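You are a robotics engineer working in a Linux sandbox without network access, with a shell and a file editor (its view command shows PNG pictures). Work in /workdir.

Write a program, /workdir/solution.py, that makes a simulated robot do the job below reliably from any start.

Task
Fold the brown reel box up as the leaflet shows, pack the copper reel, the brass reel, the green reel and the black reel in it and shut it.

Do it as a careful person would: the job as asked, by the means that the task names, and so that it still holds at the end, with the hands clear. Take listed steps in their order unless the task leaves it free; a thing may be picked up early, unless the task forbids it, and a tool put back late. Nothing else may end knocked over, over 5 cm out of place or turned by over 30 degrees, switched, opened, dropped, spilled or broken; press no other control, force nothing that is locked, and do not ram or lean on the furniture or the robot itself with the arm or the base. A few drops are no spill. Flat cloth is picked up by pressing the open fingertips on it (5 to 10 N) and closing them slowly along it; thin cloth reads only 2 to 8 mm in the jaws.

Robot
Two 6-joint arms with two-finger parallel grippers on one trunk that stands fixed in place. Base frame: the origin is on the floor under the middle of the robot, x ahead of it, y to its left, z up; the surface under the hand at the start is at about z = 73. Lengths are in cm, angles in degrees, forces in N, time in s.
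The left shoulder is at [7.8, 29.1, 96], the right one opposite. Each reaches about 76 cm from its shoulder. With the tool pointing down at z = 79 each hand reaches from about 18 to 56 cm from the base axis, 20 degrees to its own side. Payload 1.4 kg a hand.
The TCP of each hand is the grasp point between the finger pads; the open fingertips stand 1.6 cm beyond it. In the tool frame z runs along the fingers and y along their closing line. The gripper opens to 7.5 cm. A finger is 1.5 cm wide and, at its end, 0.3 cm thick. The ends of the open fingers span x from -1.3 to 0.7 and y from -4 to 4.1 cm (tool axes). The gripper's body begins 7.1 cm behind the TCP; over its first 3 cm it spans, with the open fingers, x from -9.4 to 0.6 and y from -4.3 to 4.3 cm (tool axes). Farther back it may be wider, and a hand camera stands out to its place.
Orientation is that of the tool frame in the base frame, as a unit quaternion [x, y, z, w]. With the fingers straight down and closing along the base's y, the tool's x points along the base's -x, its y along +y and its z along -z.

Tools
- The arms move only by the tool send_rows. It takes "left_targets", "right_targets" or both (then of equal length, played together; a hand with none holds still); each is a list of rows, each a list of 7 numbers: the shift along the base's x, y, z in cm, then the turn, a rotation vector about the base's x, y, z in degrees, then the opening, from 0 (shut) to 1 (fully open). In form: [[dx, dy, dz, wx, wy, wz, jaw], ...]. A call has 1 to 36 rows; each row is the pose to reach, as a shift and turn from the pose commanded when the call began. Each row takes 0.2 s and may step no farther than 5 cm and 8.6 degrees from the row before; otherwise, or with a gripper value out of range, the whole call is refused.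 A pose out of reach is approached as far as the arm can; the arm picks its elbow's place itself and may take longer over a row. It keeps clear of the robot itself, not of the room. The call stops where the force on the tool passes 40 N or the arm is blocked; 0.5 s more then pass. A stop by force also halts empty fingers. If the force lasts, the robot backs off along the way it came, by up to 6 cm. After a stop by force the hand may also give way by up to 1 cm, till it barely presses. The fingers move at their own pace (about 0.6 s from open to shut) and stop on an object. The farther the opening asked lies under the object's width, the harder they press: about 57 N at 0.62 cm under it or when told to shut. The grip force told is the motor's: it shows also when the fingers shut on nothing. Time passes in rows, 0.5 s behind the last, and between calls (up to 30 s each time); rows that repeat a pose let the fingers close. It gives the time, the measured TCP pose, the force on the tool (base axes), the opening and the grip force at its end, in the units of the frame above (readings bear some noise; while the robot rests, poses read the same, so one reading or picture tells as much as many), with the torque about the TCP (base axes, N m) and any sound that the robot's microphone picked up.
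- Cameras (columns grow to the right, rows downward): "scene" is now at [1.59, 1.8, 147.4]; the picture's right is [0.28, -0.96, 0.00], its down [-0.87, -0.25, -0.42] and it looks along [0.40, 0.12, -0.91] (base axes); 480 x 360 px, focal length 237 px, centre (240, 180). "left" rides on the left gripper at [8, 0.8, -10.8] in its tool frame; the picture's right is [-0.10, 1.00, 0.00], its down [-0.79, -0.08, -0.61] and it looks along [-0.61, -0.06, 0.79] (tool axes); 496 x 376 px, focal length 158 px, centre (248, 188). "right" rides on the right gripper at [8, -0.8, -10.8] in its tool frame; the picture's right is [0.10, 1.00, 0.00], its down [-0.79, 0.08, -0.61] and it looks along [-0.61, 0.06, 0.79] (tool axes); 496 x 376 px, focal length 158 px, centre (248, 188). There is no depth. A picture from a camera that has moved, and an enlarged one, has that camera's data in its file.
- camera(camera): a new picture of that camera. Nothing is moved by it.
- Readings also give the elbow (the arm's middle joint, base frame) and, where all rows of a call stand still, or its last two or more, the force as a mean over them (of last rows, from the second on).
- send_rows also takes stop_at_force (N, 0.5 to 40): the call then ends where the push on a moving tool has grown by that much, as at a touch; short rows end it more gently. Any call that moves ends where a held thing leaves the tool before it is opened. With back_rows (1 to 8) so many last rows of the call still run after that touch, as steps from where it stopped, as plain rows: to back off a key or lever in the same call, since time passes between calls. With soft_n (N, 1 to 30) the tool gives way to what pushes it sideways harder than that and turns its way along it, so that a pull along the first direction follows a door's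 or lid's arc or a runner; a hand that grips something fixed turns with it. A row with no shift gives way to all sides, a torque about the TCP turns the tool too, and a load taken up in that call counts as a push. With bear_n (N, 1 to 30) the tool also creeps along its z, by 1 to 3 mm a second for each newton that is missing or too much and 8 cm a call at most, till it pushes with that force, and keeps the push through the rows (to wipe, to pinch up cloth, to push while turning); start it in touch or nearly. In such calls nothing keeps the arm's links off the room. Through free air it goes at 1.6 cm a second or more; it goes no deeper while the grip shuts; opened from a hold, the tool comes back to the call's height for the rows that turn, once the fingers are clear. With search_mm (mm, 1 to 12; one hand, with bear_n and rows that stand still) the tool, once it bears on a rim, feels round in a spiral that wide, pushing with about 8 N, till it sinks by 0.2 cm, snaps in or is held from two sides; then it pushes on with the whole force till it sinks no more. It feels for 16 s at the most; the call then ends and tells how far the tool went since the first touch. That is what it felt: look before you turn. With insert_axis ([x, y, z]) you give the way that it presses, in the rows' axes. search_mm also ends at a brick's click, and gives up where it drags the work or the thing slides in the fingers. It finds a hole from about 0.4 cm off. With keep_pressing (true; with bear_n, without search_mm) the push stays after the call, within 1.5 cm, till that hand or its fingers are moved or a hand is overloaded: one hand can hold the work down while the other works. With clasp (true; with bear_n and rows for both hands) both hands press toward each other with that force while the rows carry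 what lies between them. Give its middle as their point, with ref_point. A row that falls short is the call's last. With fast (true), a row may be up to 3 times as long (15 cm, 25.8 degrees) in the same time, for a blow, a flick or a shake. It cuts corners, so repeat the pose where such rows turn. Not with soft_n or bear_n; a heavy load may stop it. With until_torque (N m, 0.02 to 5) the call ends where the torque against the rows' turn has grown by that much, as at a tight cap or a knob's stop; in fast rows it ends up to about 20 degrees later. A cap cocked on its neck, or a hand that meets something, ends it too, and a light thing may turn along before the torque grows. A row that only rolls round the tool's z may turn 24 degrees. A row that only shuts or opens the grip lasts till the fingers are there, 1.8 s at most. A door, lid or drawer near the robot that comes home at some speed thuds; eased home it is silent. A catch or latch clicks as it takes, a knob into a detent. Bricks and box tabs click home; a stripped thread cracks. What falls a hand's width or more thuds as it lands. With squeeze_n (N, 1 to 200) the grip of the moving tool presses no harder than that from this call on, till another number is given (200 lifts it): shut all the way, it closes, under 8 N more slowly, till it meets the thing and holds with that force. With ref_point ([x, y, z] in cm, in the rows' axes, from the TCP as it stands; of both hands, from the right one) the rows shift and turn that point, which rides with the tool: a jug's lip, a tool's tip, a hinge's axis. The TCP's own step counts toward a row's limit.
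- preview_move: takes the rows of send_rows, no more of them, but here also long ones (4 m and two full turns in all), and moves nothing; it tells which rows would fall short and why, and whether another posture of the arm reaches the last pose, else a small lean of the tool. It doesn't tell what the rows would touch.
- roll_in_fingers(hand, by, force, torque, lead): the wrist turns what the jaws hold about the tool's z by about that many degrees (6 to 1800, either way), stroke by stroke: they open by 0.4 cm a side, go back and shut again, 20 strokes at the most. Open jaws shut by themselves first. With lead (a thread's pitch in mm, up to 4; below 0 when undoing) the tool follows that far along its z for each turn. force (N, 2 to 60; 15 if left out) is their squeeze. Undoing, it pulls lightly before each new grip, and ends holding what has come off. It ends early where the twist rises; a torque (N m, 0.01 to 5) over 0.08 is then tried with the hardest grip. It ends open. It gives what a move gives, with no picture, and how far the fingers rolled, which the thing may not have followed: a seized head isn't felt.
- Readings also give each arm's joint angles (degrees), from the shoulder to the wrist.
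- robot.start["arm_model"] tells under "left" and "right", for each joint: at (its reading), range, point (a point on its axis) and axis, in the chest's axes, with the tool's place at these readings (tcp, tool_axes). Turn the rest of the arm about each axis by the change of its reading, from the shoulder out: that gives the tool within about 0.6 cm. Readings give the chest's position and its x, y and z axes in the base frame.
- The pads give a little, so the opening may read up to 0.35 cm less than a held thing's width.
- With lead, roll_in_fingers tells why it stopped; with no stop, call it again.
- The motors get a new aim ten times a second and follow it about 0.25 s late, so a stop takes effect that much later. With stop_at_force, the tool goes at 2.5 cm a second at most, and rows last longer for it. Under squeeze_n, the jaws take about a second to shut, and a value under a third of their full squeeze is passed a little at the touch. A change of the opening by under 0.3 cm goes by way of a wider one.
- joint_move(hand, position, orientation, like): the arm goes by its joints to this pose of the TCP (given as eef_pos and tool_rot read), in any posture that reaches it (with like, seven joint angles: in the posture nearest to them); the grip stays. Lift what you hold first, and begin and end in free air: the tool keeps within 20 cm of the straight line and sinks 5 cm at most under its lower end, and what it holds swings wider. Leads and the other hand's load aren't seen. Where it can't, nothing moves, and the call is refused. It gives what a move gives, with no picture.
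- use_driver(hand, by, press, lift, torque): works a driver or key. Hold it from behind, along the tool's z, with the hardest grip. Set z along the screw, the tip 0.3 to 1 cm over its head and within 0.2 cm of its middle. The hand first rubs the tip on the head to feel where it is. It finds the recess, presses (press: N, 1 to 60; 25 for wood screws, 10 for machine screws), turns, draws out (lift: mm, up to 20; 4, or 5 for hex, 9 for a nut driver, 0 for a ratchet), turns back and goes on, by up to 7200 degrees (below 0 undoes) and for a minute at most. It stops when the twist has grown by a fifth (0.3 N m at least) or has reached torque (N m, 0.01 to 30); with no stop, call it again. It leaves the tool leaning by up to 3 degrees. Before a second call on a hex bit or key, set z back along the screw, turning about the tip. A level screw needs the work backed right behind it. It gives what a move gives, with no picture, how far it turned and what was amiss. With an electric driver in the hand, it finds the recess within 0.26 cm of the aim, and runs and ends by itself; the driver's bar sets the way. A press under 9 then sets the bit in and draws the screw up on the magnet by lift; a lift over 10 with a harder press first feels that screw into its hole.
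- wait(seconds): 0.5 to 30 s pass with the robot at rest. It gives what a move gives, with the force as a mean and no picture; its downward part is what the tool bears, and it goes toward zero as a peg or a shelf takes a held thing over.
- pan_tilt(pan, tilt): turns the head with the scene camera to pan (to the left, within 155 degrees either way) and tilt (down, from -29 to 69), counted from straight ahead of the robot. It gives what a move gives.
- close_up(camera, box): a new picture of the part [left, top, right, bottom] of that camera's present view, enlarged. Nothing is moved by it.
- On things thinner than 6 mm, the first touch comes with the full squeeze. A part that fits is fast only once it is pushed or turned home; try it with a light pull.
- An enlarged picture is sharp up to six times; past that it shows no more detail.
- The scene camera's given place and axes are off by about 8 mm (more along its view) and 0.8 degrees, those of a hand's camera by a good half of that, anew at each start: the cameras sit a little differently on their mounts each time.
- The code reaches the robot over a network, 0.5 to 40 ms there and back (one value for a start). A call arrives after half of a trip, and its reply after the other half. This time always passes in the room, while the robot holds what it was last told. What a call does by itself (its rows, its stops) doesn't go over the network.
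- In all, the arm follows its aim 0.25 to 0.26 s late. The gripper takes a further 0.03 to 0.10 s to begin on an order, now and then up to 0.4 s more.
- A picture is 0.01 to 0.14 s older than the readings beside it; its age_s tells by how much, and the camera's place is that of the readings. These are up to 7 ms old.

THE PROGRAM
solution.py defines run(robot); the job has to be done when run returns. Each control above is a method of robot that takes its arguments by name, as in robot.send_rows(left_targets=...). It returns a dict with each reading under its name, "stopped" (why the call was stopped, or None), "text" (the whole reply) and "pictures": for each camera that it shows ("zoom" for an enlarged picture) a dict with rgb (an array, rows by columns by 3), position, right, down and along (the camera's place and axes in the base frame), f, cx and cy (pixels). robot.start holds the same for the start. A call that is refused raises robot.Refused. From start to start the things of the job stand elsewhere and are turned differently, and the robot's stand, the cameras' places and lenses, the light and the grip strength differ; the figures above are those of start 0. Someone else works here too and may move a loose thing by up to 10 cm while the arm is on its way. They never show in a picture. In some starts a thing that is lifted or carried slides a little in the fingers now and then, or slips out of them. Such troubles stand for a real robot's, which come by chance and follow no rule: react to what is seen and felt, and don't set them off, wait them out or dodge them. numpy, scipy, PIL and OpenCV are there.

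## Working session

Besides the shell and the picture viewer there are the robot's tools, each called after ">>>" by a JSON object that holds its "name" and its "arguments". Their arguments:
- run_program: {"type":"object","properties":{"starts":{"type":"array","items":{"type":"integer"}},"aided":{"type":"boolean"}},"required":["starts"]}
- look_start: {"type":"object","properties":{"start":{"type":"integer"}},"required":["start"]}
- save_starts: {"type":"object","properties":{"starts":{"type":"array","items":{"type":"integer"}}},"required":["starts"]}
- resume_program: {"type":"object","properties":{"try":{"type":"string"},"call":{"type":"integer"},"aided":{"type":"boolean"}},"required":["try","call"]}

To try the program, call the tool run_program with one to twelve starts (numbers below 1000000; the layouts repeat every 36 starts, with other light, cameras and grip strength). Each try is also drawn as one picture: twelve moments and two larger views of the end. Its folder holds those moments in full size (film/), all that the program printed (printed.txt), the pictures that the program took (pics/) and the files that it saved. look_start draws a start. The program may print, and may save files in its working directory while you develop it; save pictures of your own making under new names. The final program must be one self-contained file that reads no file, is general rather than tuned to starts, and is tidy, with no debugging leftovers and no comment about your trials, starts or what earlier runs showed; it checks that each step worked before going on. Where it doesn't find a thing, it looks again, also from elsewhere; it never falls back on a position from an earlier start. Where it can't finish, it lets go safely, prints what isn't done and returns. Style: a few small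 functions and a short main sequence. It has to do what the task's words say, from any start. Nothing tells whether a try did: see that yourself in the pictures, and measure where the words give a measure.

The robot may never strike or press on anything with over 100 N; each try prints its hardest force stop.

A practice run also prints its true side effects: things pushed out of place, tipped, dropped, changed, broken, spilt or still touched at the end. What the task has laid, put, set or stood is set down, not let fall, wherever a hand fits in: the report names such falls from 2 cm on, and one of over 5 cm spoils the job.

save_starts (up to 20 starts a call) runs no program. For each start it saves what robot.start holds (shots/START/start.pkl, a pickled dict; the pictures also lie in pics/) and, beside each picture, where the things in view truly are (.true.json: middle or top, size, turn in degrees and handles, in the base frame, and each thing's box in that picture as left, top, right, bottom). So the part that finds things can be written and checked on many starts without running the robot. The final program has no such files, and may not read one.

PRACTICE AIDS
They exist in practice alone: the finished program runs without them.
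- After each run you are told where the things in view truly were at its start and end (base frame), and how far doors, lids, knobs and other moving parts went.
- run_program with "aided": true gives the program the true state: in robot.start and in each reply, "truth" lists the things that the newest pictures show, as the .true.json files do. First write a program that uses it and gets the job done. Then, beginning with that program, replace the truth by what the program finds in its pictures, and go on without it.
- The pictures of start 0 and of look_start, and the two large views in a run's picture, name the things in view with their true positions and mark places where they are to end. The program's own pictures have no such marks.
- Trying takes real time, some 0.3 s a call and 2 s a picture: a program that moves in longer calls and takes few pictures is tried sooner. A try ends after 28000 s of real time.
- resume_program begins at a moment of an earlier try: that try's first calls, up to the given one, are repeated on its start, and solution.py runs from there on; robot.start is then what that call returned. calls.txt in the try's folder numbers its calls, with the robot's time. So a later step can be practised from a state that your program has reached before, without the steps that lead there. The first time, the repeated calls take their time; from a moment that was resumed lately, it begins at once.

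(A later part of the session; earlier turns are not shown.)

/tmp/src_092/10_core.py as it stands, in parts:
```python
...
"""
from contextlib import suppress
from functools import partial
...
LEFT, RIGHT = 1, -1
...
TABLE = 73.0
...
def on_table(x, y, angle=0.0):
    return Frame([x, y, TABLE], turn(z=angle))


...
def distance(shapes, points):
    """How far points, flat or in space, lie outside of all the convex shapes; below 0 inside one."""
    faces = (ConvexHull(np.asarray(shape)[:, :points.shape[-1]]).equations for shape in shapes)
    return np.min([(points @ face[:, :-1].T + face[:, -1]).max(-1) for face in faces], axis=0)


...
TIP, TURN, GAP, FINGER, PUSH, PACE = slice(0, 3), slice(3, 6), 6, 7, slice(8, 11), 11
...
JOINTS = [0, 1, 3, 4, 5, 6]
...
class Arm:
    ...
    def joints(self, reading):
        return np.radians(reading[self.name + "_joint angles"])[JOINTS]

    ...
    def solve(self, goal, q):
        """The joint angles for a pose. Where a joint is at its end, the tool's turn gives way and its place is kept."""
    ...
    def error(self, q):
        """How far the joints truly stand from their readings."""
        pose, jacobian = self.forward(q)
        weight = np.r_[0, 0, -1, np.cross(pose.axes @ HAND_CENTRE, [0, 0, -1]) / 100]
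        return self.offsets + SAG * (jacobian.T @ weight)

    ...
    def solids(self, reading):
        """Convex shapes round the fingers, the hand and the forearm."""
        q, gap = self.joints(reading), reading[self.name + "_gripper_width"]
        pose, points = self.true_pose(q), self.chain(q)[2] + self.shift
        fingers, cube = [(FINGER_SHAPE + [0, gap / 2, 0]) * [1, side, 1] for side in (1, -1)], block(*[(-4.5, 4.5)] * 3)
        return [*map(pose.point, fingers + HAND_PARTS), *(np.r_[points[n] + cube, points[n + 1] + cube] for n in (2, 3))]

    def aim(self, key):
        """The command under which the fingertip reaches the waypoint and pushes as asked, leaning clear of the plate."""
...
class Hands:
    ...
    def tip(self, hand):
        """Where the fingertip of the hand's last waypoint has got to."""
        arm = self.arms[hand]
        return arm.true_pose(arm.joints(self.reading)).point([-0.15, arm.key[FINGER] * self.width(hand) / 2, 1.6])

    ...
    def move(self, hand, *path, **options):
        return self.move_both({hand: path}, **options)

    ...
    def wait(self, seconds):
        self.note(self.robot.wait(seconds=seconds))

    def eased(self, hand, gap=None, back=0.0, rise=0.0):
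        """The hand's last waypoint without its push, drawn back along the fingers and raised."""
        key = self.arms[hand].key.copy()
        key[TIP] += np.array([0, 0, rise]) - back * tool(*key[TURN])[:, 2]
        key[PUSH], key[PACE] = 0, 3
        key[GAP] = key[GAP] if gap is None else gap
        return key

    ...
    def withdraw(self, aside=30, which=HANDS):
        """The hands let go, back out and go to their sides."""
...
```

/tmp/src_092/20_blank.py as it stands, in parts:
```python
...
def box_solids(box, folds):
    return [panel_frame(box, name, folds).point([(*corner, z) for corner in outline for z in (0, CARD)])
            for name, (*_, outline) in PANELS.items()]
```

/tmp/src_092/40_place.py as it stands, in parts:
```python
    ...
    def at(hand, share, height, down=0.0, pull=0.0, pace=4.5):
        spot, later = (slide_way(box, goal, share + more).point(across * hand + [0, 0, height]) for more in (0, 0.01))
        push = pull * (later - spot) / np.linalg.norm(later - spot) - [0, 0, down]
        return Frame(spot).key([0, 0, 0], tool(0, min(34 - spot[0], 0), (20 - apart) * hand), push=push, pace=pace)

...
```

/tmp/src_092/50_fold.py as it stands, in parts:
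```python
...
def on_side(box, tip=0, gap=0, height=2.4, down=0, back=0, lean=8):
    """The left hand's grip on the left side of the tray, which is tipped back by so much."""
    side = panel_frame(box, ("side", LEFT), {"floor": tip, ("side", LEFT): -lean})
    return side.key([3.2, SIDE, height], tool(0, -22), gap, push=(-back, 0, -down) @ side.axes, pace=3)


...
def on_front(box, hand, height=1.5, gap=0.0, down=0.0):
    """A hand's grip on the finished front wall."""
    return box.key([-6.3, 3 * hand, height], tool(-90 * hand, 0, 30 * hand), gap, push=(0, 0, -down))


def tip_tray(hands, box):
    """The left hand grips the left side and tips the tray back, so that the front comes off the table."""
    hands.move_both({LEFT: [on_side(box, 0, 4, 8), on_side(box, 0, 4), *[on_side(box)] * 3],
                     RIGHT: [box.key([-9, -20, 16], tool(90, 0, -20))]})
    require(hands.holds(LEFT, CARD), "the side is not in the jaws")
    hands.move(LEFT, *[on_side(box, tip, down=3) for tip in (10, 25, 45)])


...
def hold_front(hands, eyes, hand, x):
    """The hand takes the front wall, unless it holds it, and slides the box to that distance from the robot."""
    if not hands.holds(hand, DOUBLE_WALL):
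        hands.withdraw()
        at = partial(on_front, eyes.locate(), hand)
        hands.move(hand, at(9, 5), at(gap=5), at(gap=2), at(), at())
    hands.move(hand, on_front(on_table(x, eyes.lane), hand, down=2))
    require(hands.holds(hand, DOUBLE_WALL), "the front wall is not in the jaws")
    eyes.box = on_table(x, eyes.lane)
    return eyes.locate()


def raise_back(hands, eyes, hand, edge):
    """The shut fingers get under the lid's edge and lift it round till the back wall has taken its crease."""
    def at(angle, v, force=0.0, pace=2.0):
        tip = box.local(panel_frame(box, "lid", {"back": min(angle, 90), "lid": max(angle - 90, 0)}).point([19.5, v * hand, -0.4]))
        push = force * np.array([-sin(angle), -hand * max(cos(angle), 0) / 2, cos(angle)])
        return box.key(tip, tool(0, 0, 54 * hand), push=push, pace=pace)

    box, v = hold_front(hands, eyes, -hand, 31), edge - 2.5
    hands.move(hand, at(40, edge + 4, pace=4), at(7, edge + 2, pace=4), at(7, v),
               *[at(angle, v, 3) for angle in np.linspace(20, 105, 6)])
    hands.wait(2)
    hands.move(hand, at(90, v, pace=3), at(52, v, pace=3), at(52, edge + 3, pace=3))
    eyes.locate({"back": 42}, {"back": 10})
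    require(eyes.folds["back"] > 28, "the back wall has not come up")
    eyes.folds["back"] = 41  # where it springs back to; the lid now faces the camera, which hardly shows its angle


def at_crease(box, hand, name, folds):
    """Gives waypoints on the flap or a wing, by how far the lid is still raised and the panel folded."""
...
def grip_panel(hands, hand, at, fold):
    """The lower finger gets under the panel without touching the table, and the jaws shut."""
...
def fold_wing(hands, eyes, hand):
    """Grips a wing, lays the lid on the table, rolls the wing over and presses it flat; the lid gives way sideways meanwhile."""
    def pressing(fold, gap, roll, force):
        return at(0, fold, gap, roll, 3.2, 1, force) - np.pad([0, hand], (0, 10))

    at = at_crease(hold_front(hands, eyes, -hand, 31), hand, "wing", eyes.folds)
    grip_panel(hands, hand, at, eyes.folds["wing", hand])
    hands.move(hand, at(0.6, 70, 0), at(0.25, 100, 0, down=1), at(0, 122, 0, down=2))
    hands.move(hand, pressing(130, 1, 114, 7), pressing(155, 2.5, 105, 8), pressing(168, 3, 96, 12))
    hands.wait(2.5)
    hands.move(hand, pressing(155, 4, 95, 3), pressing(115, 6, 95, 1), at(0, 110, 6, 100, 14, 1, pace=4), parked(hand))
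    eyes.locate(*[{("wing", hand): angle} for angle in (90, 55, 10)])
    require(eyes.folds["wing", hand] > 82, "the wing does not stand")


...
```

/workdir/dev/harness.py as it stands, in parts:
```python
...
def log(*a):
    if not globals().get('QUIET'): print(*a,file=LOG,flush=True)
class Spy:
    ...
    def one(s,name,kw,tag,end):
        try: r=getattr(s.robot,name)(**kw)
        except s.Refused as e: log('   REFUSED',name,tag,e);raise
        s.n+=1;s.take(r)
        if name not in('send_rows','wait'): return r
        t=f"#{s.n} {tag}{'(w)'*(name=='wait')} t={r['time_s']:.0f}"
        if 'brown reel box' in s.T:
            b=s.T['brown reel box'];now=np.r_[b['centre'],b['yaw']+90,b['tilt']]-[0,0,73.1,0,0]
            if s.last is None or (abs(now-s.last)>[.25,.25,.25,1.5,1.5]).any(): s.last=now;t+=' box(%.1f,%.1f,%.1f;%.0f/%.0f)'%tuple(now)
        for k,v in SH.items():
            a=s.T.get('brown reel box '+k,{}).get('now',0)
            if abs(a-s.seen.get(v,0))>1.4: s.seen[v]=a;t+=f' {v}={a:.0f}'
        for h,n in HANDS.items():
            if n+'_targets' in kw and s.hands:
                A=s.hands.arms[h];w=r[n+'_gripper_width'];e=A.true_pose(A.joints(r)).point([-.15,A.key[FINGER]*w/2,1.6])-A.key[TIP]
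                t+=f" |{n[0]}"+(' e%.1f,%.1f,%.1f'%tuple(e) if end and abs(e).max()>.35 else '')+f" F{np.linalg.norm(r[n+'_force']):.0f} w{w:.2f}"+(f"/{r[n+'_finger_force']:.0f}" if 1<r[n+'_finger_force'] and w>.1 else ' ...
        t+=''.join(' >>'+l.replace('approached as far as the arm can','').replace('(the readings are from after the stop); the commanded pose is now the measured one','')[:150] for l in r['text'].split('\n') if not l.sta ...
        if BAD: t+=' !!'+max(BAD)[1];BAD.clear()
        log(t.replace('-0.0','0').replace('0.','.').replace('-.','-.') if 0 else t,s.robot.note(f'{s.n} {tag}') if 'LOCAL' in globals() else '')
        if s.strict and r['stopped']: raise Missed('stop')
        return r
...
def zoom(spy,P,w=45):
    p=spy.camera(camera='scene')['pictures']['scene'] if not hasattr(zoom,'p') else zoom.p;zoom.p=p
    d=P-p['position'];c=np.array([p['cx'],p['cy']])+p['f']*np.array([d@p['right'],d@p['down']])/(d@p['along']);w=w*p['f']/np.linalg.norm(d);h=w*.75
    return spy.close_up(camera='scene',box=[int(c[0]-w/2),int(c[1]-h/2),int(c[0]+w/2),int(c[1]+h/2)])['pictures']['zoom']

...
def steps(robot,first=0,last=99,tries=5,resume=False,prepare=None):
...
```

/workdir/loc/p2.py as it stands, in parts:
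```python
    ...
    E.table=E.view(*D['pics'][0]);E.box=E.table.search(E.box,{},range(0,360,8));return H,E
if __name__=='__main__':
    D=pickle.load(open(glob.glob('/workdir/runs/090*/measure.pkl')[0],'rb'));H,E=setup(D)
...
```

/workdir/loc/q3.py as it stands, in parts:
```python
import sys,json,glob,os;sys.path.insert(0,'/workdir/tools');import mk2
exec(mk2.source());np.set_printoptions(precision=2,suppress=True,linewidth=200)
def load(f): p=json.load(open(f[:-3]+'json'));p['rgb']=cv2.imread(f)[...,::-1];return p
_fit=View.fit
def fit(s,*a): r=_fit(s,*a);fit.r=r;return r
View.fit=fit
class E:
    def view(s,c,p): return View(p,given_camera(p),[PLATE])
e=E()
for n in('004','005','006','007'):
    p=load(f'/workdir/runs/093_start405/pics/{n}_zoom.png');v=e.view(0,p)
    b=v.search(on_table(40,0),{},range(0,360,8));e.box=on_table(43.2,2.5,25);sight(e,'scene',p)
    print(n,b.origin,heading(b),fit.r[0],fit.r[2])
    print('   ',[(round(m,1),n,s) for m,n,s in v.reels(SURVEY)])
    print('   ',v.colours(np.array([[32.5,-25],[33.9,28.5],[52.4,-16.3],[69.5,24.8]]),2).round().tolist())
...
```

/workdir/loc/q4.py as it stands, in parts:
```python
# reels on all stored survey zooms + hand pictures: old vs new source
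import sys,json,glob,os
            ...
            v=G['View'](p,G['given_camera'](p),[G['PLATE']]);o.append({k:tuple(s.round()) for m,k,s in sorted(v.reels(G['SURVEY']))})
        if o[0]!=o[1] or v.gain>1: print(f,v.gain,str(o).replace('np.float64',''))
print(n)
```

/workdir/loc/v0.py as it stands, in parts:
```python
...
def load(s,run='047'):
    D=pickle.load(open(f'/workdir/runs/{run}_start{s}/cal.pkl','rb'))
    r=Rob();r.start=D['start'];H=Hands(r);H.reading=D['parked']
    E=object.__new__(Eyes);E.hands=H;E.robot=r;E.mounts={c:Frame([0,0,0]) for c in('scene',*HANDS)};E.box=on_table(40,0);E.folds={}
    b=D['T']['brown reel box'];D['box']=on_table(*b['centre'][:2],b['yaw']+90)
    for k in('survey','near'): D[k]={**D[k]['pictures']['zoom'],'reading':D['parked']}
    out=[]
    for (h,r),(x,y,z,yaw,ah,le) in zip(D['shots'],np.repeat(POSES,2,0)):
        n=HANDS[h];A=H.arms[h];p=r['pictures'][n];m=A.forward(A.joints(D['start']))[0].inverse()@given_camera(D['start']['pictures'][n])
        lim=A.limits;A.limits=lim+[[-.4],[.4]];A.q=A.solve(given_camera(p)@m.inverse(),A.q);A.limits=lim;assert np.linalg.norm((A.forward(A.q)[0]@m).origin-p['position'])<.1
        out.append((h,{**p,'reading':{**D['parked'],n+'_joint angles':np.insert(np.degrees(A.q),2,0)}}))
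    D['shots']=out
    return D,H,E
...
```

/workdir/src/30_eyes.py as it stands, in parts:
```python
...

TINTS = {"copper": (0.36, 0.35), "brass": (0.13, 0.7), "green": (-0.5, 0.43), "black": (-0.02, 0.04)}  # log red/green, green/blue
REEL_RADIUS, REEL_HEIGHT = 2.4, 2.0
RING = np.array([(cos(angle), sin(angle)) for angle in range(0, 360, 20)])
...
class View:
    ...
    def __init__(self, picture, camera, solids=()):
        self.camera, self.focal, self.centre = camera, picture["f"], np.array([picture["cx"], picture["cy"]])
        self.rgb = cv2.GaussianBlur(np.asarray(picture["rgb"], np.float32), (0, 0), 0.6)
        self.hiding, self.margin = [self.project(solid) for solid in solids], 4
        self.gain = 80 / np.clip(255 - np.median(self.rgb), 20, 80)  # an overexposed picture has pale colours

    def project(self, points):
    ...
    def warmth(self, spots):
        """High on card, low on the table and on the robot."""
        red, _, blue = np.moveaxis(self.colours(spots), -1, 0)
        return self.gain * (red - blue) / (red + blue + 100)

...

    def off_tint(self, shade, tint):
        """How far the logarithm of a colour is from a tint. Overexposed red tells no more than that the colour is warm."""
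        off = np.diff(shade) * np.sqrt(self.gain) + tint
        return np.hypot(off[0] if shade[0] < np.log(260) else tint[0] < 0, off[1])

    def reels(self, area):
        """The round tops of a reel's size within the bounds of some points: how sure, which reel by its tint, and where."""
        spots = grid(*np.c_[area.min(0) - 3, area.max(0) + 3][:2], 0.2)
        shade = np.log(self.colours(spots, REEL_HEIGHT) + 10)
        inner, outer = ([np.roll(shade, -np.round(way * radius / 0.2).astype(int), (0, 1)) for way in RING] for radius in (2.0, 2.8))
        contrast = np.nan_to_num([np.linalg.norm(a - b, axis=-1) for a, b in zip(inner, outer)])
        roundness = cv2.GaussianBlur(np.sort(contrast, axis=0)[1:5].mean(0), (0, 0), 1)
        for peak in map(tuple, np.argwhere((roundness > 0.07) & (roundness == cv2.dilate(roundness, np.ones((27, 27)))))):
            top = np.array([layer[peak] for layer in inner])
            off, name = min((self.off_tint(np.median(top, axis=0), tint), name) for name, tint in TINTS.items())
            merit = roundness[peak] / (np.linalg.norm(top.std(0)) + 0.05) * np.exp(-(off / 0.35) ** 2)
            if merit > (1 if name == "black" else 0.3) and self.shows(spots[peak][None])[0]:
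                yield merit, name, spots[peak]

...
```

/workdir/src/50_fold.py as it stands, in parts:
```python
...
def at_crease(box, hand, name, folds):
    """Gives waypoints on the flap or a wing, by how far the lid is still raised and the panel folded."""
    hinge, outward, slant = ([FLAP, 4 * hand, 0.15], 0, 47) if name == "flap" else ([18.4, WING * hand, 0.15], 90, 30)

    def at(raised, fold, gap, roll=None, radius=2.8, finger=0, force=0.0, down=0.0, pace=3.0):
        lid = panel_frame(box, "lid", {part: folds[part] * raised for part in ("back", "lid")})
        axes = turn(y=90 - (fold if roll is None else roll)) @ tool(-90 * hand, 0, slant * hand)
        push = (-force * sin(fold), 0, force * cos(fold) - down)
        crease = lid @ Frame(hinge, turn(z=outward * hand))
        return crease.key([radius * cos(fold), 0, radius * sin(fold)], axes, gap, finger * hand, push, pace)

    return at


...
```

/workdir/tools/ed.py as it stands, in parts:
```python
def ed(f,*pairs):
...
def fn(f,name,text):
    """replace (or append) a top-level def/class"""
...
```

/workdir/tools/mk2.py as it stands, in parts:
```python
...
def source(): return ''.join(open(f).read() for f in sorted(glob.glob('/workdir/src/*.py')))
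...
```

>>> {"name": "resume_program", "arguments": {"try": "092_start414", "call": 158, "aided": true}}

```text
start 414: the program ran to its end; ended at 331 s after 29 calls; force stops 0; side effects: reel box front is still touched; reel box inner is still touched; reel box left dust is still touched; picture: runs/100_start414/film.png
truly, at the start (base frame, cm): brown reel box middle [46.5, -13.1, 73.1], turned -95.0 degrees; copper reel middle [58.7, -30.1, 74.0], turned -158.0 degrees; brown reel box inside top [46.7, -13.2, 73.3], turned -95.0 degrees; brass reel middle [66.3, 11.6, 74.0], turned -110.0 degrees; green reel middle [31.8, -37.1, 74.0], turned 86.0 degrees; black reel middle [46.5, 11.7, 74.0], turned 93.0 degrees; brown reel box right front ear middle [36.2, -23.9, 73.1], turned to -0.0 degrees (shut 90.0, open 0.0); brown reel box wall top middle [34.5, -12.0, 73.1], turned to -0.0 degrees (shut 90.0, open 0.0); brown reel box inner wall middle [31.6, -11.7, 73.1], turned to -0.0 degrees (shut 90.0, open 0.0); brown reel box front wall middle [37.3, -12.3, 73.1], turned to -0.0 degrees (shut 90.0, open 0.0); brown reel box right side middle [45.4, -24.8, 73.1], turned to 0.0 degrees (shut 90.0, open 0.0); brown reel box right back ear middle [54.5, -25.7, 73.1], turned to 0.0 degrees (shut 90.0, open 0.0); brown reel box left front ear middle [38.4, -0.6, 73.1], turned to -0.0 degrees (shut 90.0, open 0.0); brown reel box back wall middle [55.7, -14.0, 73.1], turned to -0.0 degrees (shut 90.0, open 0.0); brown reel box left side middle [47.6, -1.5, 73.1], turned to 0.0 degrees (shut 90.0, open 0.0); brown reel box right lid wing middle [63.7, -25.4, 73.1], turned to 0.0 degrees (shut 90.0, open 0.0)
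truly, at the end (base frame, cm): brown reel box middle [31.3, -4.6, 73.3], turned -90.0 degrees; copper reel middle [58.7, -30.1, 74.0], turned -158.0 degrees; brass reel middle [66.3, 11.6, 74.0], turned -110.0 degrees; green reel middle [31.8, -37.1, 74.0], turned 86.0 degrees; black reel middle [42.0, 16.1, 74.0], turned 93.0 degrees; brown reel box left lid wing middle [49.6, 3.0, 75.1], turned to 122.4 degrees (shut 90.0, open 0.0); brown reel box inner wall middle [25.3, -4.6, 75.7], turned to 87.3 degrees (shut 90.0, open 0.0); brown reel box front wall middle [24.6, -4.6, 75.7], turned to 90.0 degrees (shut 90.0, open 0.0); brown reel box wall top middle [24.9, -4.6, 78.2], turned to 93.3 degrees (shut 90.0, open 0.0); brown reel box lid middle [49.2, -4.6, 73.5], turned to -7.8 degrees (shut 90.0, open 0.0); brown reel box right side middle [31.3, -13.8, 75.9], turned to 89.6 degrees (shut 90.0, open 0.0); brown reel box lid flap middle [56.8, -4.7, 74.7], turned to 50.7 degrees (shut 90.0, open 0.0); brown reel box back wall middle [40.5, -4.6, 73.6], turned to 3.7 degrees (shut 90.0, open 0.0); brown reel box left back ear middle [37.7, 1.6, 75.9], turned to 88.7 degrees (shut 90.0, open 0.0); brown reel box right back ear middle [37.7, -10.9, 76.0], turned to 88.4 degrees (shut 90.0, open 0.0); brown reel box left side middle [31.3, 4.5, 75.8], turned to 90.3 degrees (shut 90.0, open 0.0)
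truly, parts that move: brown reel box right front ear turns from 90 (shut) to 0 (open) degrees: -0 at the start, -27.4 to 139.3 on the way, 89.6 at the end; brown reel box wall top turns from 90 (shut) to 0 (open) degrees: -0 at the start, -0 to 93.7 on the way, 93.3 at the end; brown reel box inner wall turns from 90 (shut) to 0 (open) degrees: -0 at the start, -0 to 110.3 on the way, 87.3 at the end; brown reel box front wall turns from 90 (shut) to 0 (open) degrees: -0 at the start, -0 to 90.3 on the way, 90 at the end; brown reel box right side turns from 90 (shut) to 0 (open) degrees: 0 at the start, 0 to 146.2 on the way, 89.6 at the end; brown reel box right back ear turns from 90 (shut) to 0 (open) degrees: 0 at the start, -27.4 to 152 on the way, 88.4 at the end; brown reel box left front ear turns from 90 (shut) to 0 (open) degrees: -0 at the start, -26.1 to 141.9 on the way, 89.6 at the end; brown reel box back wall turns from 90 (shut) to 0 (open) degrees: -0 at the start, -5 to 40.6 on the way, 3.7 at the end
```

```bash
cd /workdir && PYTHONPATH=tools python3 - <<'E'
from ed import *
ed('src/30_eyes.py',
'''    def off_tint(self, shade, tint):
        """How far the logarithm of a colour is from a tint. Overexposed red tells no more than that the colour is warm."""
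        off = np.diff(shade) * np.sqrt(self.gain) + tint
        return np.hypot(off[0] if shade[0] < np.log(260) else tint[0] < 0, off[1])

''','',
'''            off, name = min((self.off_tint(np.median(top, axis=0), tint), name) for name, tint in TINTS.items())
''','''            tint = -np.diff(np.median(top, axis=0))
            off, name = min((np.linalg.norm(tint - np.dot([1 - self.glare, self.glare], TINTS[name])), name) for name in TINTS)
''',
'''        self.gain = 80 / np.clip(255 - np.median(self.rgb), 20, 80)  # an overexposed picture has pale colours
''','''        self.glare = np.clip((np.median(self.rgb) - 170) / 50, 0, 1)  # how far the picture is overexposed
''',
'return self.gain * (red - blue) / (red + blue + 100)','return (red - blue) / (red + blue + 100) * (1 + 1.6 * self.glare)',
'''TINTS = {"copper": (0.36, 0.35), "brass": (0.13, 0.7), "green": (-0.5, 0.43), "black": (-0.02, 0.04)}  # log red/green, green/blue
''','''# The logarithms of red/green and green/blue, well exposed and overexposed.
TINTS = {"copper": [(0.36, 0.35), (0.03, 0.22)], "brass": [(0.13, 0.7), (0, 0.45)],
         "green": [(-0.5, 0.43), (-0.35, 0.33)], "black": [(-0.02, 0.04), (-0.02, 0.04)]}
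''')
E
sed -i 's/v.gain>1/v.glare>0/;s/v.gain/v.glare/' loc/q4.py; python3 loc/q3.py | sed 's/np.float64//g;s/array//g' | grep -v '\[\['; cut -c1-150 runs/100_start414/log.txt; python3 - <<'E'
import cv2,numpy as np,glob
L=sorted(glob.glob('runs/100_start414/pics/*left.png'))[-4:];Z=sorted(glob.glob('runs/100_start414/pics/*zoom.png'))[-4:]
I=[cv2.resize(cv2.imread(f),(480,360)) for f in L+Z]
cv2.imwrite('pics/m.png',np.vstack([np.hstack(I[k:k+4]) for k in(0,4)]))
E
```

```text
004 [55.5  9.5 73. ] -160.00000000000003 [-4.07  1.12 13.9  -3.65  1.88  1.14] 0.6101694915254238
    [((0.4), 'brass', ([ 20. , -50.8])), ((1.7), 'copper', ([ 31.2, -26.6])), ((2.3), 'brass', ([33., 27.])), ((3.4), 'green', ([ 51., -18.])), ((4.3), 'black', ([68.2, 22.6])), ((0.4), 'copper', ([ 74.6, -50.8]))]
005 [42.   2.5 73. ] 24.000000000000004 [ 0.64 -1.04 -1.15  0.54 -0.76  0.99] 0.8036363636363636
    [((4.2), 'brass', ([33., 27.])), ((4.1), 'green', ([ 51., -18.])), ((5.3), 'black', ([68.2, 22.6]))]
006 [42.   2.5 73. ] 24.000000000000004 [ 0.57 -0.96 -1.09  0.48 -0.77  0.97] 0.9051094890510949
    [((2.9), 'copper', ([ 31.2, -26.6])), ((1.6), 'brass', ([33. , 26.8])), ((3.5), 'green', ([ 51., -18.])), ((4.3), 'black', ([68.2, 22.6]))]
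007 [42.   2.5 73. ] 24.000000000000004 [ 0.52 -0.9  -0.99  0.46 -0.75  0.89] 0.91
    [((3.4), 'green', ([ 51., -18.]))]
#160 hold_front.2 t=311 box(31.2,-4.6,0.1;0/0) RS=90 LS=90 RF=90 LF=90 RB=88 FW=90 WT=93 IW=87 FL=51 |r F2 w0.88/53 
   see hold_front [0.88] err -0.2,-0.1,0.1 BW=23/nan FL=54/51
#162 grip_panel.2 t=313 |l F3 w5.12 
#163 grip_panel.4 t=314 |l F2 w5.31 
#164 grip_panel.6 t=316 |l F2 w5.43 
#165 grip_panel.8 t=317 |l F2 w5.56 
#166 grip_panel.10 t=318 LB=89 |l F2 w5.76 
#167 grip_panel.12 t=320 |l F1 w5.95 
#168 grip_panel.14 t=321 |l F2 w5.88 
#169 grip_panel.16 t=323 |l F2 w5.48 
#170 grip_panel.18 t=324 LW=2 |l F3 w2.47 
#171 grip_panel.20 t=325 LW=44 |l F1 w0.21/53 
#175 gp.2 t=326 LID=-3 LW=57 |l F3 w0.21/53 
#176 gp.4 t=326 LID=-5 LW=69 |l F3 w0.21/53 
#179 gp.2 t=327 LW=81 |l F3 w0.21/53 
#180 gp.4 t=328 LW=93 |l F3 w0.21/53 
#181 gp.6 t=329 LW=99 |l F3 w0.21/53 
#184 gp.2 t=330 LW=111 |l F5 w0.21/53 
#185 gp.4 t=331 BW=4 LID=-8 LW=122 |l e-1.2,1.1,-1.3 F6 w0.21/53 
```

View /workdir/pics/m.png

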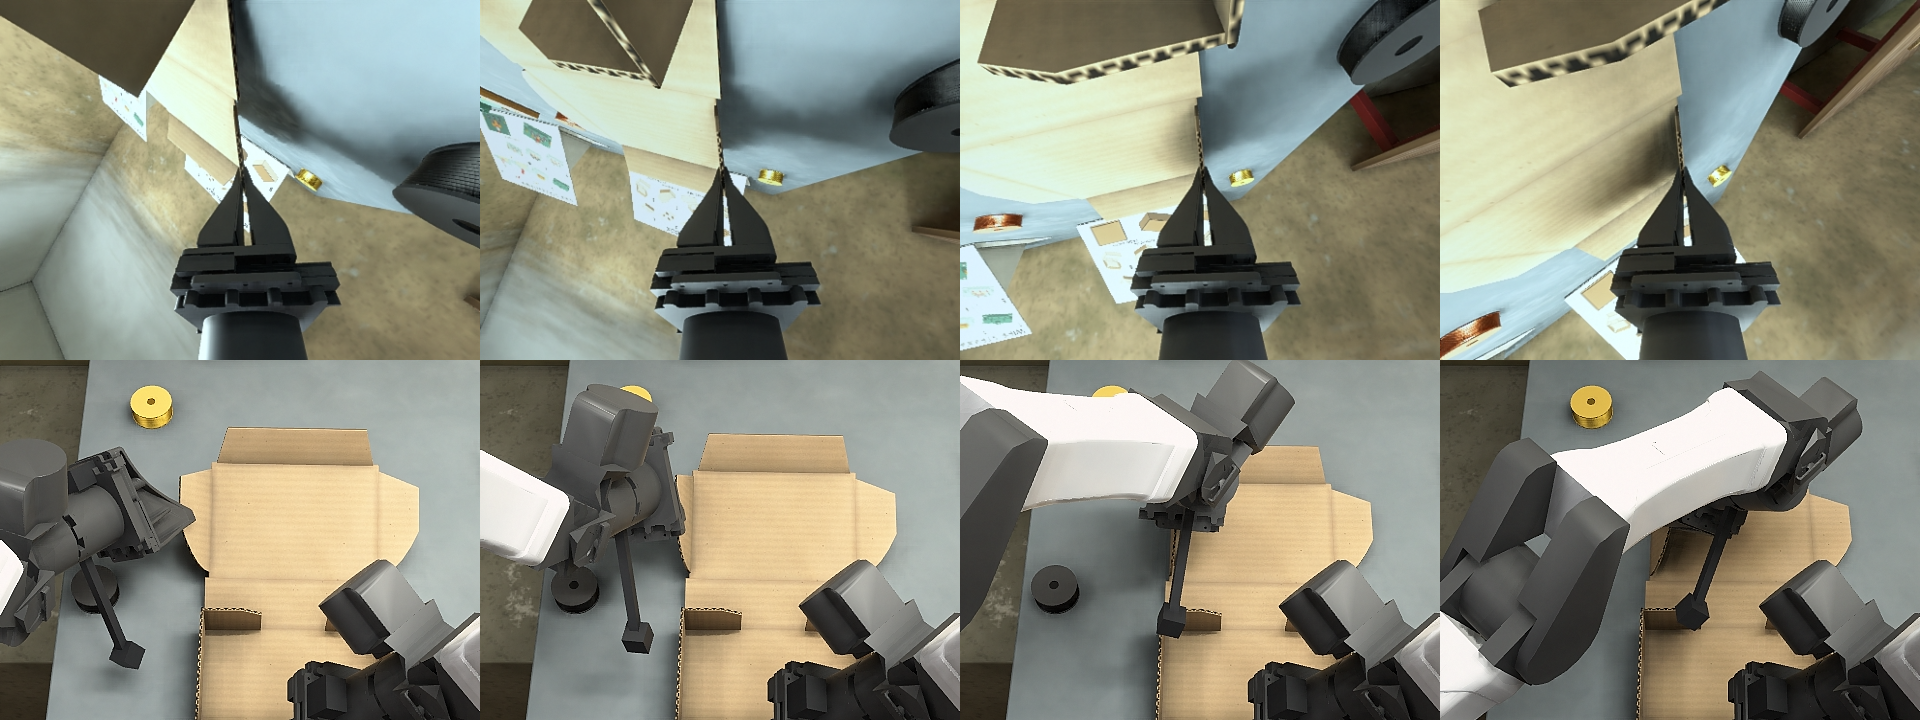

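```bash
cd /workdir && cat > dev/e4.py <<'E'
def run(robot):
    def prep(spy,H,E): spy.split=0
    _gp=grip_panel
    def gp(hands,hand,at,fold):
        _gp(hands,hand,at,fold);A=hands.arms[hand];print(A.points[:2],np.degrees(A.offsets),np.degrees(A.limits))
        for k in (at(0.6, 70, 0), at(0.25, 100, 0, down=1),at(.12,111,0,down=1.5),at(.06,116,0,down=1.7),at(.03,119,0,down=1.7), at(0, 122, 0, down=2)):
            hands.move(hand,k);print(np.degrees(A.q),np.degrees(A.solve(A.command,A.q)),np.degrees(A.joints(hands.reading)),hands.tip(hand)-k[TIP],hands.reading['left_eef_pos']-A.command.origin)
        print([l for l in hands.reading['text'].split('\n') if not l.startswith(('left_','right_'))])
        raise SystemError
    globals()['grip_panel']=gp
    with suppress(SystemError): print(steps(robot,8,9,1,resume=True,prepare=prep),steps.misses)
E
python3 tools/mk2.py e4 092_start414 8
```

```text
resume at call 158
```

>>> {"name": "resume_program", "arguments": {"try": "092_start414", "call": 158}}

```text
start 414: the program ran to its end; ended at 322 s after 10 calls; force stops 0; side effects: reel box front is still touched; reel box inner is still touched; reel box left dust is still touched; picture: runs/101_start414/film.png
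truly, at the start (base frame, cm): brown reel box middle [46.5, -13.1, 73.1], turned -95.0 degrees; copper reel middle [58.7, -30.1, 74.0], turned -158.0 degrees; brown reel box inside top [46.7, -13.2, 73.3], turned -95.0 degrees; brass reel middle [66.3, 11.6, 74.0], turned -110.0 degrees; green reel middle [31.8, -37.1, 74.0], turned 86.0 degrees; black reel middle [46.5, 11.7, 74.0], turned 93.0 degrees; brown reel box right front ear middle [36.2, -23.9, 73.1], turned to -0.0 degrees (shut 90.0, open 0.0); brown reel box wall top middle [34.5, -12.0, 73.1], turned to -0.0 degrees (shut 90.0, open 0.0); brown reel box inner wall middle [31.6, -11.7, 73.1], turned to -0.0 degrees (shut 90.0, open 0.0); brown reel box front wall middle [37.3, -12.3, 73.1], turned to -0.0 degrees (shut 90.0, open 0.0); brown reel box right side middle [45.4, -24.8, 73.1], turned to 0.0 degrees (shut 90.0, open 0.0); brown reel box right back ear middle [54.5, -25.7, 73.1], turned to 0.0 degrees (shut 90.0, open 0.0); brown reel box left front ear middle [38.4, -0.6, 73.1], turned to -0.0 degrees (shut 90.0, open 0.0); brown reel box back wall middle [55.7, -14.0, 73.1], turned to -0.0 degrees (shut 90.0, open 0.0); brown reel box left side middle [47.6, -1.5, 73.1], turned to 0.0 degrees (shut 90.0, open 0.0); brown reel box right lid wing middle [63.7, -25.4, 73.1], turned to 0.0 degrees (shut 90.0, open 0.0)
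truly, at the end (base frame, cm): brown reel box middle [31.2, -4.5, 73.2], turned -90.0 degrees; copper reel middle [58.7, -30.1, 74.0], turned -158.0 degrees; brass reel middle [66.3, 11.6, 74.0], turned -110.0 degrees; green reel middle [31.8, -37.1, 74.0], turned 86.0 degrees; black reel middle [42.0, 16.1, 74.0], turned 93.0 degrees; brown reel box left lid wing middle [49.4, 3.2, 75.0], turned to 122.5 degrees (shut 90.0, open 0.0); brown reel box front wall middle [24.5, -4.6, 75.7], turned to 90.0 degrees (shut 90.0, open 0.0); brown reel box inner wall middle [25.1, -4.6, 75.7], turned to 87.3 degrees (shut 90.0, open 0.0); brown reel box wall top middle [24.8, -4.6, 78.2], turned to 93.3 degrees (shut 90.0, open 0.0); brown reel box lid middle [49.1, -4.4, 73.4], turned to -7.4 degrees (shut 90.0, open 0.0); brown reel box right side middle [31.2, -13.7, 75.8], turned to 89.7 degrees (shut 90.0, open 0.0); brown reel box lid flap middle [56.6, -4.4, 74.7], turned to 50.7 degrees (shut 90.0, open 0.0); brown reel box back wall middle [40.4, -4.5, 73.5], turned to 4.0 degrees (shut 90.0, open 0.0); brown reel box left back ear middle [37.5, 1.8, 75.8], turned to 88.7 degrees (shut 90.0, open 0.0); brown reel box right back ear middle [37.6, -10.8, 75.9], turned to 88.4 degrees (shut 90.0, open 0.0); brown reel box left side middle [31.1, 4.6, 75.8], turned to 90.3 degrees (shut 90.0, open 0.0)
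truly, parts that move: brown reel box right front ear turns from 90 (shut) to 0 (open) degrees: -0 at the start, -0 to -0 on the way, -0 at the end; brown reel box wall top turns from 90 (shut) to 0 (open) degrees: -0 at the start, -0 to 93.3 on the way, 93.3 at the end; brown reel box inner wall turns from 90 (shut) to 0 (open) degrees: -0 at the start, -0 to 87.4 on the way, 87.3 at the end; brown reel box front wall turns from 90 (shut) to 0 (open) degrees: -0 at the start, -0 to 90 on the way, 90 at the end; brown reel box right side turns from 90 (shut) to 0 (open) degrees: 0 at the start, 0 to 89.7 on the way, 89.7 at the end; brown reel box right back ear turns from 90 (shut) to 0 (open) degrees: 0 at the start, 0 to 88.4 on the way, 88.4 at the end; brown reel box left front ear turns from 90 (shut) to 0 (open) degrees: -0 at the start, -0 to -0 on the way, -0 at the end; brown reel box back wall turns from 90 (shut) to 0 (open) degrees: -0 at the start, -0 to 23.4 on the way, 4 at the end
[[ 6.   30.   91.9 ]
 [ 7.84 30.78 95.99]] [-0.16 -0.09 -0.13 -4.2  -0.67  3.72] [[-148.  -88.   25.  -88.    2. -118.]
 [ 173.  118.  175.   88.  178.  118.]]
[ 29.15  36.46 116.77 -20.83  94.16  30.49] [ 29.67  35.58 115.59 -16.88  95.56  26.36] [ 29.5  36.8 116.2 -17.9  95.2  27.3] [ 0.03 -0.12 -0.18] [-0.38  0.17 -1.03]
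[ 38.78  51.45  81.02  23.33 118.83  30.34] [ 39.28  52.49  79.99  27.88 120.01  27.05] [ 38.9  51.6  80.6  26.6 119.4  26. ] [ 0.02 -0.01 -0.27] [ 0.4  -0.1   0.53]
[ 41.33  63.16  60.23  42.42 126.05  31.55] [ 41.83  64.37  59.29  46.96 126.86  28.36] [ 41.4  63.4  59.6  46.2 126.4  27. ] [-0.03  0.02 -0.34] [0.48 0.03 0.64]
[ 42.33  70.59  47.05  52.96 129.04  32.29] [ 42.85  71.87  46.16  57.44 129.65  29.15] [ 42.7  71.1  45.8  57.3 130.   27.6] [-0.06 -0.08 -0.21] [ 0.52 -0.05  0.96]
[ 42.93  76.45  36.39  60.64 130.85  32.82] [ 43.45  77.74  35.49  65.06 131.41  29.69] [ 43.3  76.7  35.9  64.8 131.9  28. ] [-0.19  0.07 -0.28] [0.38 0.1  0.89]
[ 43.51  81.61  27.17  66.22 132.53  32.57] [ 44.04  82.58  27.17  70.04 132.85  29.18] [ 43.9  83.5  24.9  73.  133.8  28.2] [-0.75  0.64 -0.83] [-0.11  0.69  0.48]
['time_s: 322.0', "left joints allow a turn about the tool's z of: [0.0, -90.0]", 'chest position: [0.0, 0.0, 95.99]', 'chest axes: [[1.0, 0.0, 0.0001], [0.0, 1.0, 0.0], [-0.0001, 0.0, 1.0]]', 'head pan, tilt: [0.1, 65.1]']
```

```bash
cd /workdir; cat > loc/q5.py <<'E'
import sys,pickle;sys.path.insert(0,'/workdir/tools');import mk2
np_=None
def load(G,run,name):
    def undo(o):
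        if isinstance(o,tuple) and len(o)==3 and isinstance(o[0],str) and o[0]=='@': x=object.__new__(G[o[1]]);vars(x).update(undo(o[2]));return x
        return {k:undo(v) for k,v in o.items()} if isinstance(o,dict) else [undo(v) for v in o] if isinstance(o,list) else o
    d=[d for d in mk2.load(run) if d['name']==name][-1];return undo(pickle.loads(bytes.fromhex(d['state']))[1])
if __name__=='__main__':
  for sl in(30,25,20):
    exec(mk2.source().replace('0.15], 90, 30)','0.15], 90, %d)'%sl));np.set_printoptions(precision=1,suppress=True,linewidth=200)
    H,E=load(globals(),'092_start414','8');box=on_table(31.5,-4.5);E.folds['back']=23;at=at_crease(box,1,'wing',E.folds)
    def S(h,k):
        A=H.arms[h]
        for s in np.linspace(0,1,6): A.aim(A.key+(k-A.key)*s)
        A.key=k;q=np.zeros(7);q[JOINTS]=np.degrees(A.q-A.error(A.q));return A.solids({A.name+'_joint angles':q,A.name+'_gripper_width':k[GAP]})
    R=S(-1,on_front(box,-1));B=[s for s in box_solids(box,E.folds) if s[:,0].max()<39]
    pr=lambda f,g,r,F:at(0,f,g,r,3.2,1,F)-np.pad([0,1],(0,10))
    for k in at(1,-4,5.5,46,2.2),at(1,36,0,46,2.4),at(.6,70,0),at(.25,100,0),at(0,122,0),pr(130,1,114,7),pr(155,2.5,105,8),pr(168,3,96,12):
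        L=S(1,k);P=np.vstack([a+(b-a)*t for s in L[:5] for a in s for b in s for t in(0,.25,.5)])
        print(sl,'elbow %.0f arm %.1f box %.1f'%(np.degrees(H.arms[1].q[2]),distance(R,P).min(),distance(B,P).min()))
E
python3 loc/q5.py | pr -3 -t -w 130
```

```text
30 elbow 128 arm 8.8 box 3.5		   25 elbow 125 arm 9.3 box 4.3		      20 elbow 121 arm 9.8 box 5.1
30 elbow 130 arm 8.6 box 3.2		   25 elbow 126 arm 9.2 box 4.1		      20 elbow 122 arm 9.6 box 5.0
30 elbow 116 arm 6.8 box 1.2		   25 elbow 111 arm 6.7 box 2.3		      20 elbow 105 arm 6.7 box 3.4
30 elbow 80 arm 2.2 box 1.8		   25 elbow 72 arm 2.8 box 2.9		      20 elbow 63 arm 2.5 box 4.0
30 elbow 27 arm 3.5 box 1.9		   25 elbow 27 arm 3.4 box 2.0		      20 elbow 27 arm 3.0 box 2.4
30 elbow 27 arm 2.7 box 2.6		   25 elbow 27 arm 2.5 box 2.6		      20 elbow 27 arm 2.4 box 3.0
30 elbow 44 arm 2.9 box 1.9		   25 elbow 27 arm 2.4 box 2.5		      20 elbow 27 arm 2.7 box 2.8
30 elbow 59 arm 3.2 box 1.5		   25 elbow 48 arm 2.5 box 2.2		      20 elbow 29 arm 3.3 box 3.0
```

```bash
cd /workdir && sed -i 's/for sl in(30,25,20)/for sl in(30,)/;s/at(0,122,0),pr(130,1,114,7),pr(155,2.5,105,8)/at(0,116,0),pr(126,1,109,7),pr(155,2.5,102,8)/' loc/q5.py && python3 loc/q5.py | tail -4; PYTHONPATH=tools python3 - <<'E'
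from ed import *
ed('src/50_fold.py','at(0, 122, 0, down=2)','at(0, 116, 0, down=2)','pressing(130, 1, 114, 7), pressing(155, 2.5, 105, 8)','pressing(126, 1, 109, 7), pressing(155, 2.5, 102, 8)',
'''def raise_back(hands, eyes, hand, edge):''','''def present_lid(hands, eyes, hand):
    """The other hand holds the box where this one gets under the lid; if the lid has sunk flat, the tray is tipped once more."""
    box = hold_front(hands, eyes, -hand, 31)
    if eyes.folds["back"] > 6:
        return box
    hands.withdraw()
    tip_tray(hands, box)
    hands.wait(2)
    hands.move(LEFT, *[on_side(box, tip, down=3) for tip in (30, 15, 0)])
    eyes.folds["back"] = 12
    return hold_front(hands, eyes, -hand, 31)


def raise_back(hands, eyes, hand, edge):''',
'box, v = hold_front(hands, eyes, -hand, 31), edge - 2.5','box, v = present_lid(hands, eyes, hand), edge - 2.5',
'at_crease(hold_front(hands, eyes, -hand, 31), hand','at_crease(present_lid(hands, eyes, hand), hand')
E
cat > dev/e5.py <<'E'
def run(robot): print(steps(robot,9,11,3,resume=True),steps.misses)
E
python3 tools/mk2.py e5 092_start425 9
```

```text
30 elbow 41 arm 3.3 box 1.9
30 elbow 45 arm 2.6 box 2.6
30 elbow 51 arm 2.8 box 1.9
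30 elbow 59 arm 3.2 box 1.5
resume at call 178
```

>>> {"name": "resume_program", "arguments": {"try": "092_start425", "call": 178, "aided": true}}

```text
start 425: the program ran to its end; ended at 499 s after 81 calls; force stops 0; side effects: none; picture: runs/102_start425/film.png
truly, at the start (base frame, cm): brown reel box middle [30.9, -12.7, 73.1], turned -82.0 degrees; copper reel middle [21.6, -33.0, 74.0], turned -81.0 degrees; brown reel box inside top [31.1, -12.7, 73.3], turned -82.0 degrees; brass reel middle [51.9, 12.5, 74.0], turned 102.0 degrees; green reel middle [42.2, -32.8, 74.0], turned 31.0 degrees; black reel middle [43.2, 14.0, 74.0], turned -96.0 degrees; brown reel box left side middle [29.3, -1.1, 73.1], turned to 0.0 degrees (shut 90.0, open 0.0); brown reel box right side middle [32.5, -24.4, 73.1], turned to 0.0 degrees (shut 90.0, open 0.0); brown reel box right front ear middle [23.3, -25.6, 73.1], turned to -0.0 degrees (shut 90.0, open 0.0); brown reel box left front ear middle [20.2, -2.4, 73.1], turned to -0.0 degrees (shut 90.0, open 0.0); brown reel box left back ear middle [38.4, 0.1, 73.1], turned to 0.0 degrees (shut 90.0, open 0.0); brown reel box right back ear middle [41.6, -23.1, 73.1], turned to 0.0 degrees (shut 90.0, open 0.0); brown reel box front wall middle [21.8, -14.0, 73.1], turned to -0.0 degrees (shut 90.0, open 0.0); slide block middle [43.0, -43.5, 73.8], turned 0.0 degrees; brown reel box back wall middle [40.1, -11.5, 73.1], turned to -0.0 degrees (shut 90.0, open 0.0); brown reel box wall top middle [18.9, -14.4, 73.1], turned to -0.0 degrees (shut 90.0, open 0.0)
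truly, at the end (base frame, cm): brown reel box middle [30.8, -4.4, 73.1], turned -90.0 degrees; copper reel middle [21.6, -33.0, 74.0], turned -81.0 degrees; brown reel box inside top [31.0, -4.4, 73.3], turned -90.0 degrees; brass reel middle [49.9, 19.8, 74.0], turned 102.0 degrees; green reel middle [42.2, -32.8, 74.0], turned 31.0 degrees; black reel middle [36.8, 16.9, 74.0], turned -96.0 degrees; brown reel box right side middle [30.9, -13.6, 75.7], turned to 89.0 degrees (shut 90.0, open 0.0); brown reel box right front ear middle [24.5, -10.7, 75.8], turned to 89.6 degrees (shut 90.0, open 0.0); brown reel box right back ear middle [37.3, -10.8, 75.7], turned to 87.6 degrees (shut 90.0, open 0.0); slide block middle [43.0, -43.5, 73.8], turned 0.0 degrees; brown reel box wall top middle [24.5, -4.5, 78.3], turned to 76.9 degrees (shut 90.0, open 0.0); brown reel box left side middle [30.8, 4.7, 75.7], turned to 89.6 degrees (shut 90.0, open 0.0); brown reel box inner wall middle [24.9, -4.5, 75.9], turned to 102.1 degrees (shut 90.0, open 0.0); brown reel box front wall middle [24.2, -4.5, 75.7], turned to 89.6 degrees (shut 90.0, open 0.0); brown reel box right lid wing middle [49.1, -15.0, 73.2], turned to -0.0 degrees (shut 90.0, open 0.0); brown reel box left front ear middle [24.5, 1.8, 75.7], turned to 89.6 degrees (shut 90.0, open 0.0)
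truly, parts that move: brown reel box left side turns from 90 (shut) to 0 (open) degrees: 0 at the start, -0.1 to 144.1 on the way, 89.6 at the end; brown reel box right side turns from 90 (shut) to 0 (open) degrees: 0 at the start, 0 to 144.5 on the way, 89 at the end; brown reel box right front ear turns from 90 (shut) to 0 (open) degrees: -0 at the start, -22.6 to 135.8 on the way, 89.6 at the end; brown reel box left front ear turns from 90 (shut) to 0 (open) degrees: -0 at the start, -21.7 to 141.8 on the way, 89.6 at the end; brown reel box left back ear turns from 90 (shut) to 0 (open) degrees: 0 at the start, -21.6 to 152.7 on the way, 88 at the end; brown reel box right back ear turns from 90 (shut) to 0 (open) degrees: 0 at the start, -22.6 to 152.5 on the way, 87.6 at the end; brown reel box front wall turns from 90 (shut) to 0 (open) degrees: -0 at the start, -0 to 90.5 on the way, 89.6 at the end; brown reel box back wall turns from 90 (shut) to 0 (open) degrees: -0 at the start, -10.4 to 45.1 on the way, 0.1 at the end
False ['9:the panel is not in the jaws', '9:the panel is not in the jaws', '9:the panel is not in the jaws']
```

```bash
cd /workdir && cut -c1-170 runs/102_start425/log.txt | grep -v withdraw
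```

```text
   see hold_front [1.] err -0.0,0.2,-0.5 BW=2/3 FL=58/nan
#184 hold_front t=344 IW=96 |l F5 w0.85/60 
#185 hold_front t=345 box(31.6,-4.5,0.1;1/1) |l F2 w0.85/60 
   see hold_front [0.99] err 0.0,0.1,-0.3 BW=3/3 FL=58/nan
#190 tip_tray t=357 box(31.5,-4.0,1.2;1/7) LW=90 |l F2 w0.21/60 |r F1 w0.03 
#191 tip_tray t=359 box(34.2,-4.1,5.5;6/45) BW=45 |l e-0.1,0.2,-0.4 F5 w0.21/60 
#192 present_lid(w) t=361 
#193 present_lid t=363 box(31.5,-4.0,1.1;1/7) BW=5 |l F4 w0.21/60 
   see hold_front [0.99] err -0.0,0.2,-0.1 BW=1/2 FL=59/nan
#198 hold_front t=375 |l F2 w0.82/60 
#199 hold_front t=376 |l e-0.0,0.4,-0.3 F3 w0.82/60 
   see hold_front [1.] err 0.0,0.1,-0.4 BW=1/2 FL=59/nan
#201 grip_panel t=379 |r F3 w0.00 
!!! MISSED fold the right wing the panel is not in the jaws
   see hold_front [1.] err 0.0,0.1,0.4 BW=-0/0 FL=58/51
#210 hold_front t=398 IW=99 |l e-0.4,0.2,-0.1 F2 w0.86/60 
#211 hold_front t=399 |l e-0.3,0.4,-0.1 F7 w0.86/60 
   see hold_front [1.] err 0.0,0.2,0.3 BW=-0/0 FL=59/51
#216 tip_tray t=410 box(31.0,-3.8,1.4;0/9) LS=91 BW=3 |l e-0.1,0.4,-0.1 F3 w0.18/60 |r F1 w0.00 
#217 tip_tray t=412 box(33.9,-4.0,5.7;6/45) BW=45 |l F4 w0.18/60 
#218 present_lid(w) t=415 
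#219 present_lid t=417 box(31.0,-3.9,1.4;0/8) BW=5 |l F4 w0.18/60 
   see hold_front [0.99] err 0.0,0.1,0.4 BW=1/2 FL=59/51
#224 hold_front t=429 IW=101 |l F3 w0.83/60 
#225 hold_front t=430 box(31.0,-4.5,0.0;0/0) |l e-0.2,0.3,-0.4 F2 w0.83/60 
   see hold_front [0.99] err 0.0,0.1,-0.3 BW=0/2 FL=59/51
#227 grip_panel t=433 |r F2 w0.02 
!!! MISSED fold the right wing the panel is not in the jaws
   see hold_front [0.99] err -0.0,0.1,-0.1 BW=-0/0 FL=59/51
#236 hold_front t=452 |l F2 w0.85/60 
#237 hold_front t=452 |l F4 w0.84/60 
   see hold_front [1.] err 0.0,0.1,-0.3 BW=-0/0 FL=59/51
#242 tip_tray t=464 box(31.0,-4.3,1.2;0/7) BW=2 |l F2 w0.21/60 |r F1 w0.00 
#243 tip_tray t=466 box(33.8,-4.4,5.6;5/45) BW=45 |l F5 w0.21/60 
#244 present_lid(w) t=469 
#245 present_lid t=471 box(31.0,-4.3,1.1;0/7) BW=5 |l F5 w0.21/60 
   see hold_front [0.99] err 0.0,0.2,-0.5 BW=2/3 FL=59/51
#250 hold_front t=483 IW=102 |l e-0.4,0.1,-0.2 F3 w0.84/60 
#251 hold_front t=484 |l e-0.4,0.4,-0.2 F4 w0.83/60 
   see hold_front [0.99] err 0.0,0.1,0.0 BW=2/3 FL=59/51
#253 grip_panel t=487 |r F3 w0.03 
!!! MISSED fold the right wing the panel is not in the jaws
```

```bash
cd /workdir && PYTHONPATH=tools python3 - <<'E'
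from ed import *
fn('src/50_fold.py','present_lid','''@contextmanager
def lid_off_table(hands, eyes, hand):
    """Where the lid has sunk too low for a finger to get under it, the hand on the front wall lifts the box meanwhile."""
    held, sunk = hands.arms[hand].key, eyes.folds["back"] < 7
    if sunk:
        hands.move(hand, hands.eased(hand, rise=3))
        eyes.folds["back"] += 11
    yield
    if sunk:
        hands.move(hand, held)
''')
ed('src/10_core.py','import suppress','import contextmanager, suppress')
ed('src/50_fold.py',
'box, v = present_lid(hands, eyes, hand), edge - 2.5','box, v = hold_front(hands, eyes, -hand, 31), edge - 2.5',
'at_crease(present_lid(hands, eyes, hand), hand','at_crease(hold_front(hands, eyes, -hand, 31), hand',
'''    hands.move(hand, at(40, edge + 4, pace=4), at(7, edge + 2, pace=4), at(7, v),
               *[at(angle, v, 3) for angle in np.linspace(20, 105, 6)])
''','''    with lid_off_table(hands, eyes, -hand):
        hands.move(hand, at(40, edge + 4, pace=4), at(7, edge + 2, pace=4), at(7, v))
    hands.move(hand, *[at(angle, v, 3) for angle in np.linspace(20, 105, 6)])
''',
'''    grip_panel(hands, hand, at, eyes.folds["wing", hand])
''','''    with lid_off_table(hands, eyes, -hand):
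        grip_panel(hands, hand, at, eyes.folds["wing", hand])
''',
'''    hands.move(hand, on_front(on_table(x, eyes.lane), hand, down=2))
''','''    height = max(1.5, hands.tip(hand)[2] - TABLE - 0.1)  # the jaws may have shut higher up than they were meant to
    hands.move(hand, on_front(on_table(x, eyes.lane), hand, height, down=2))
''')
E
python3 tools/mk2.py e5 092_start425 9
```

```text
resume at call 178
```

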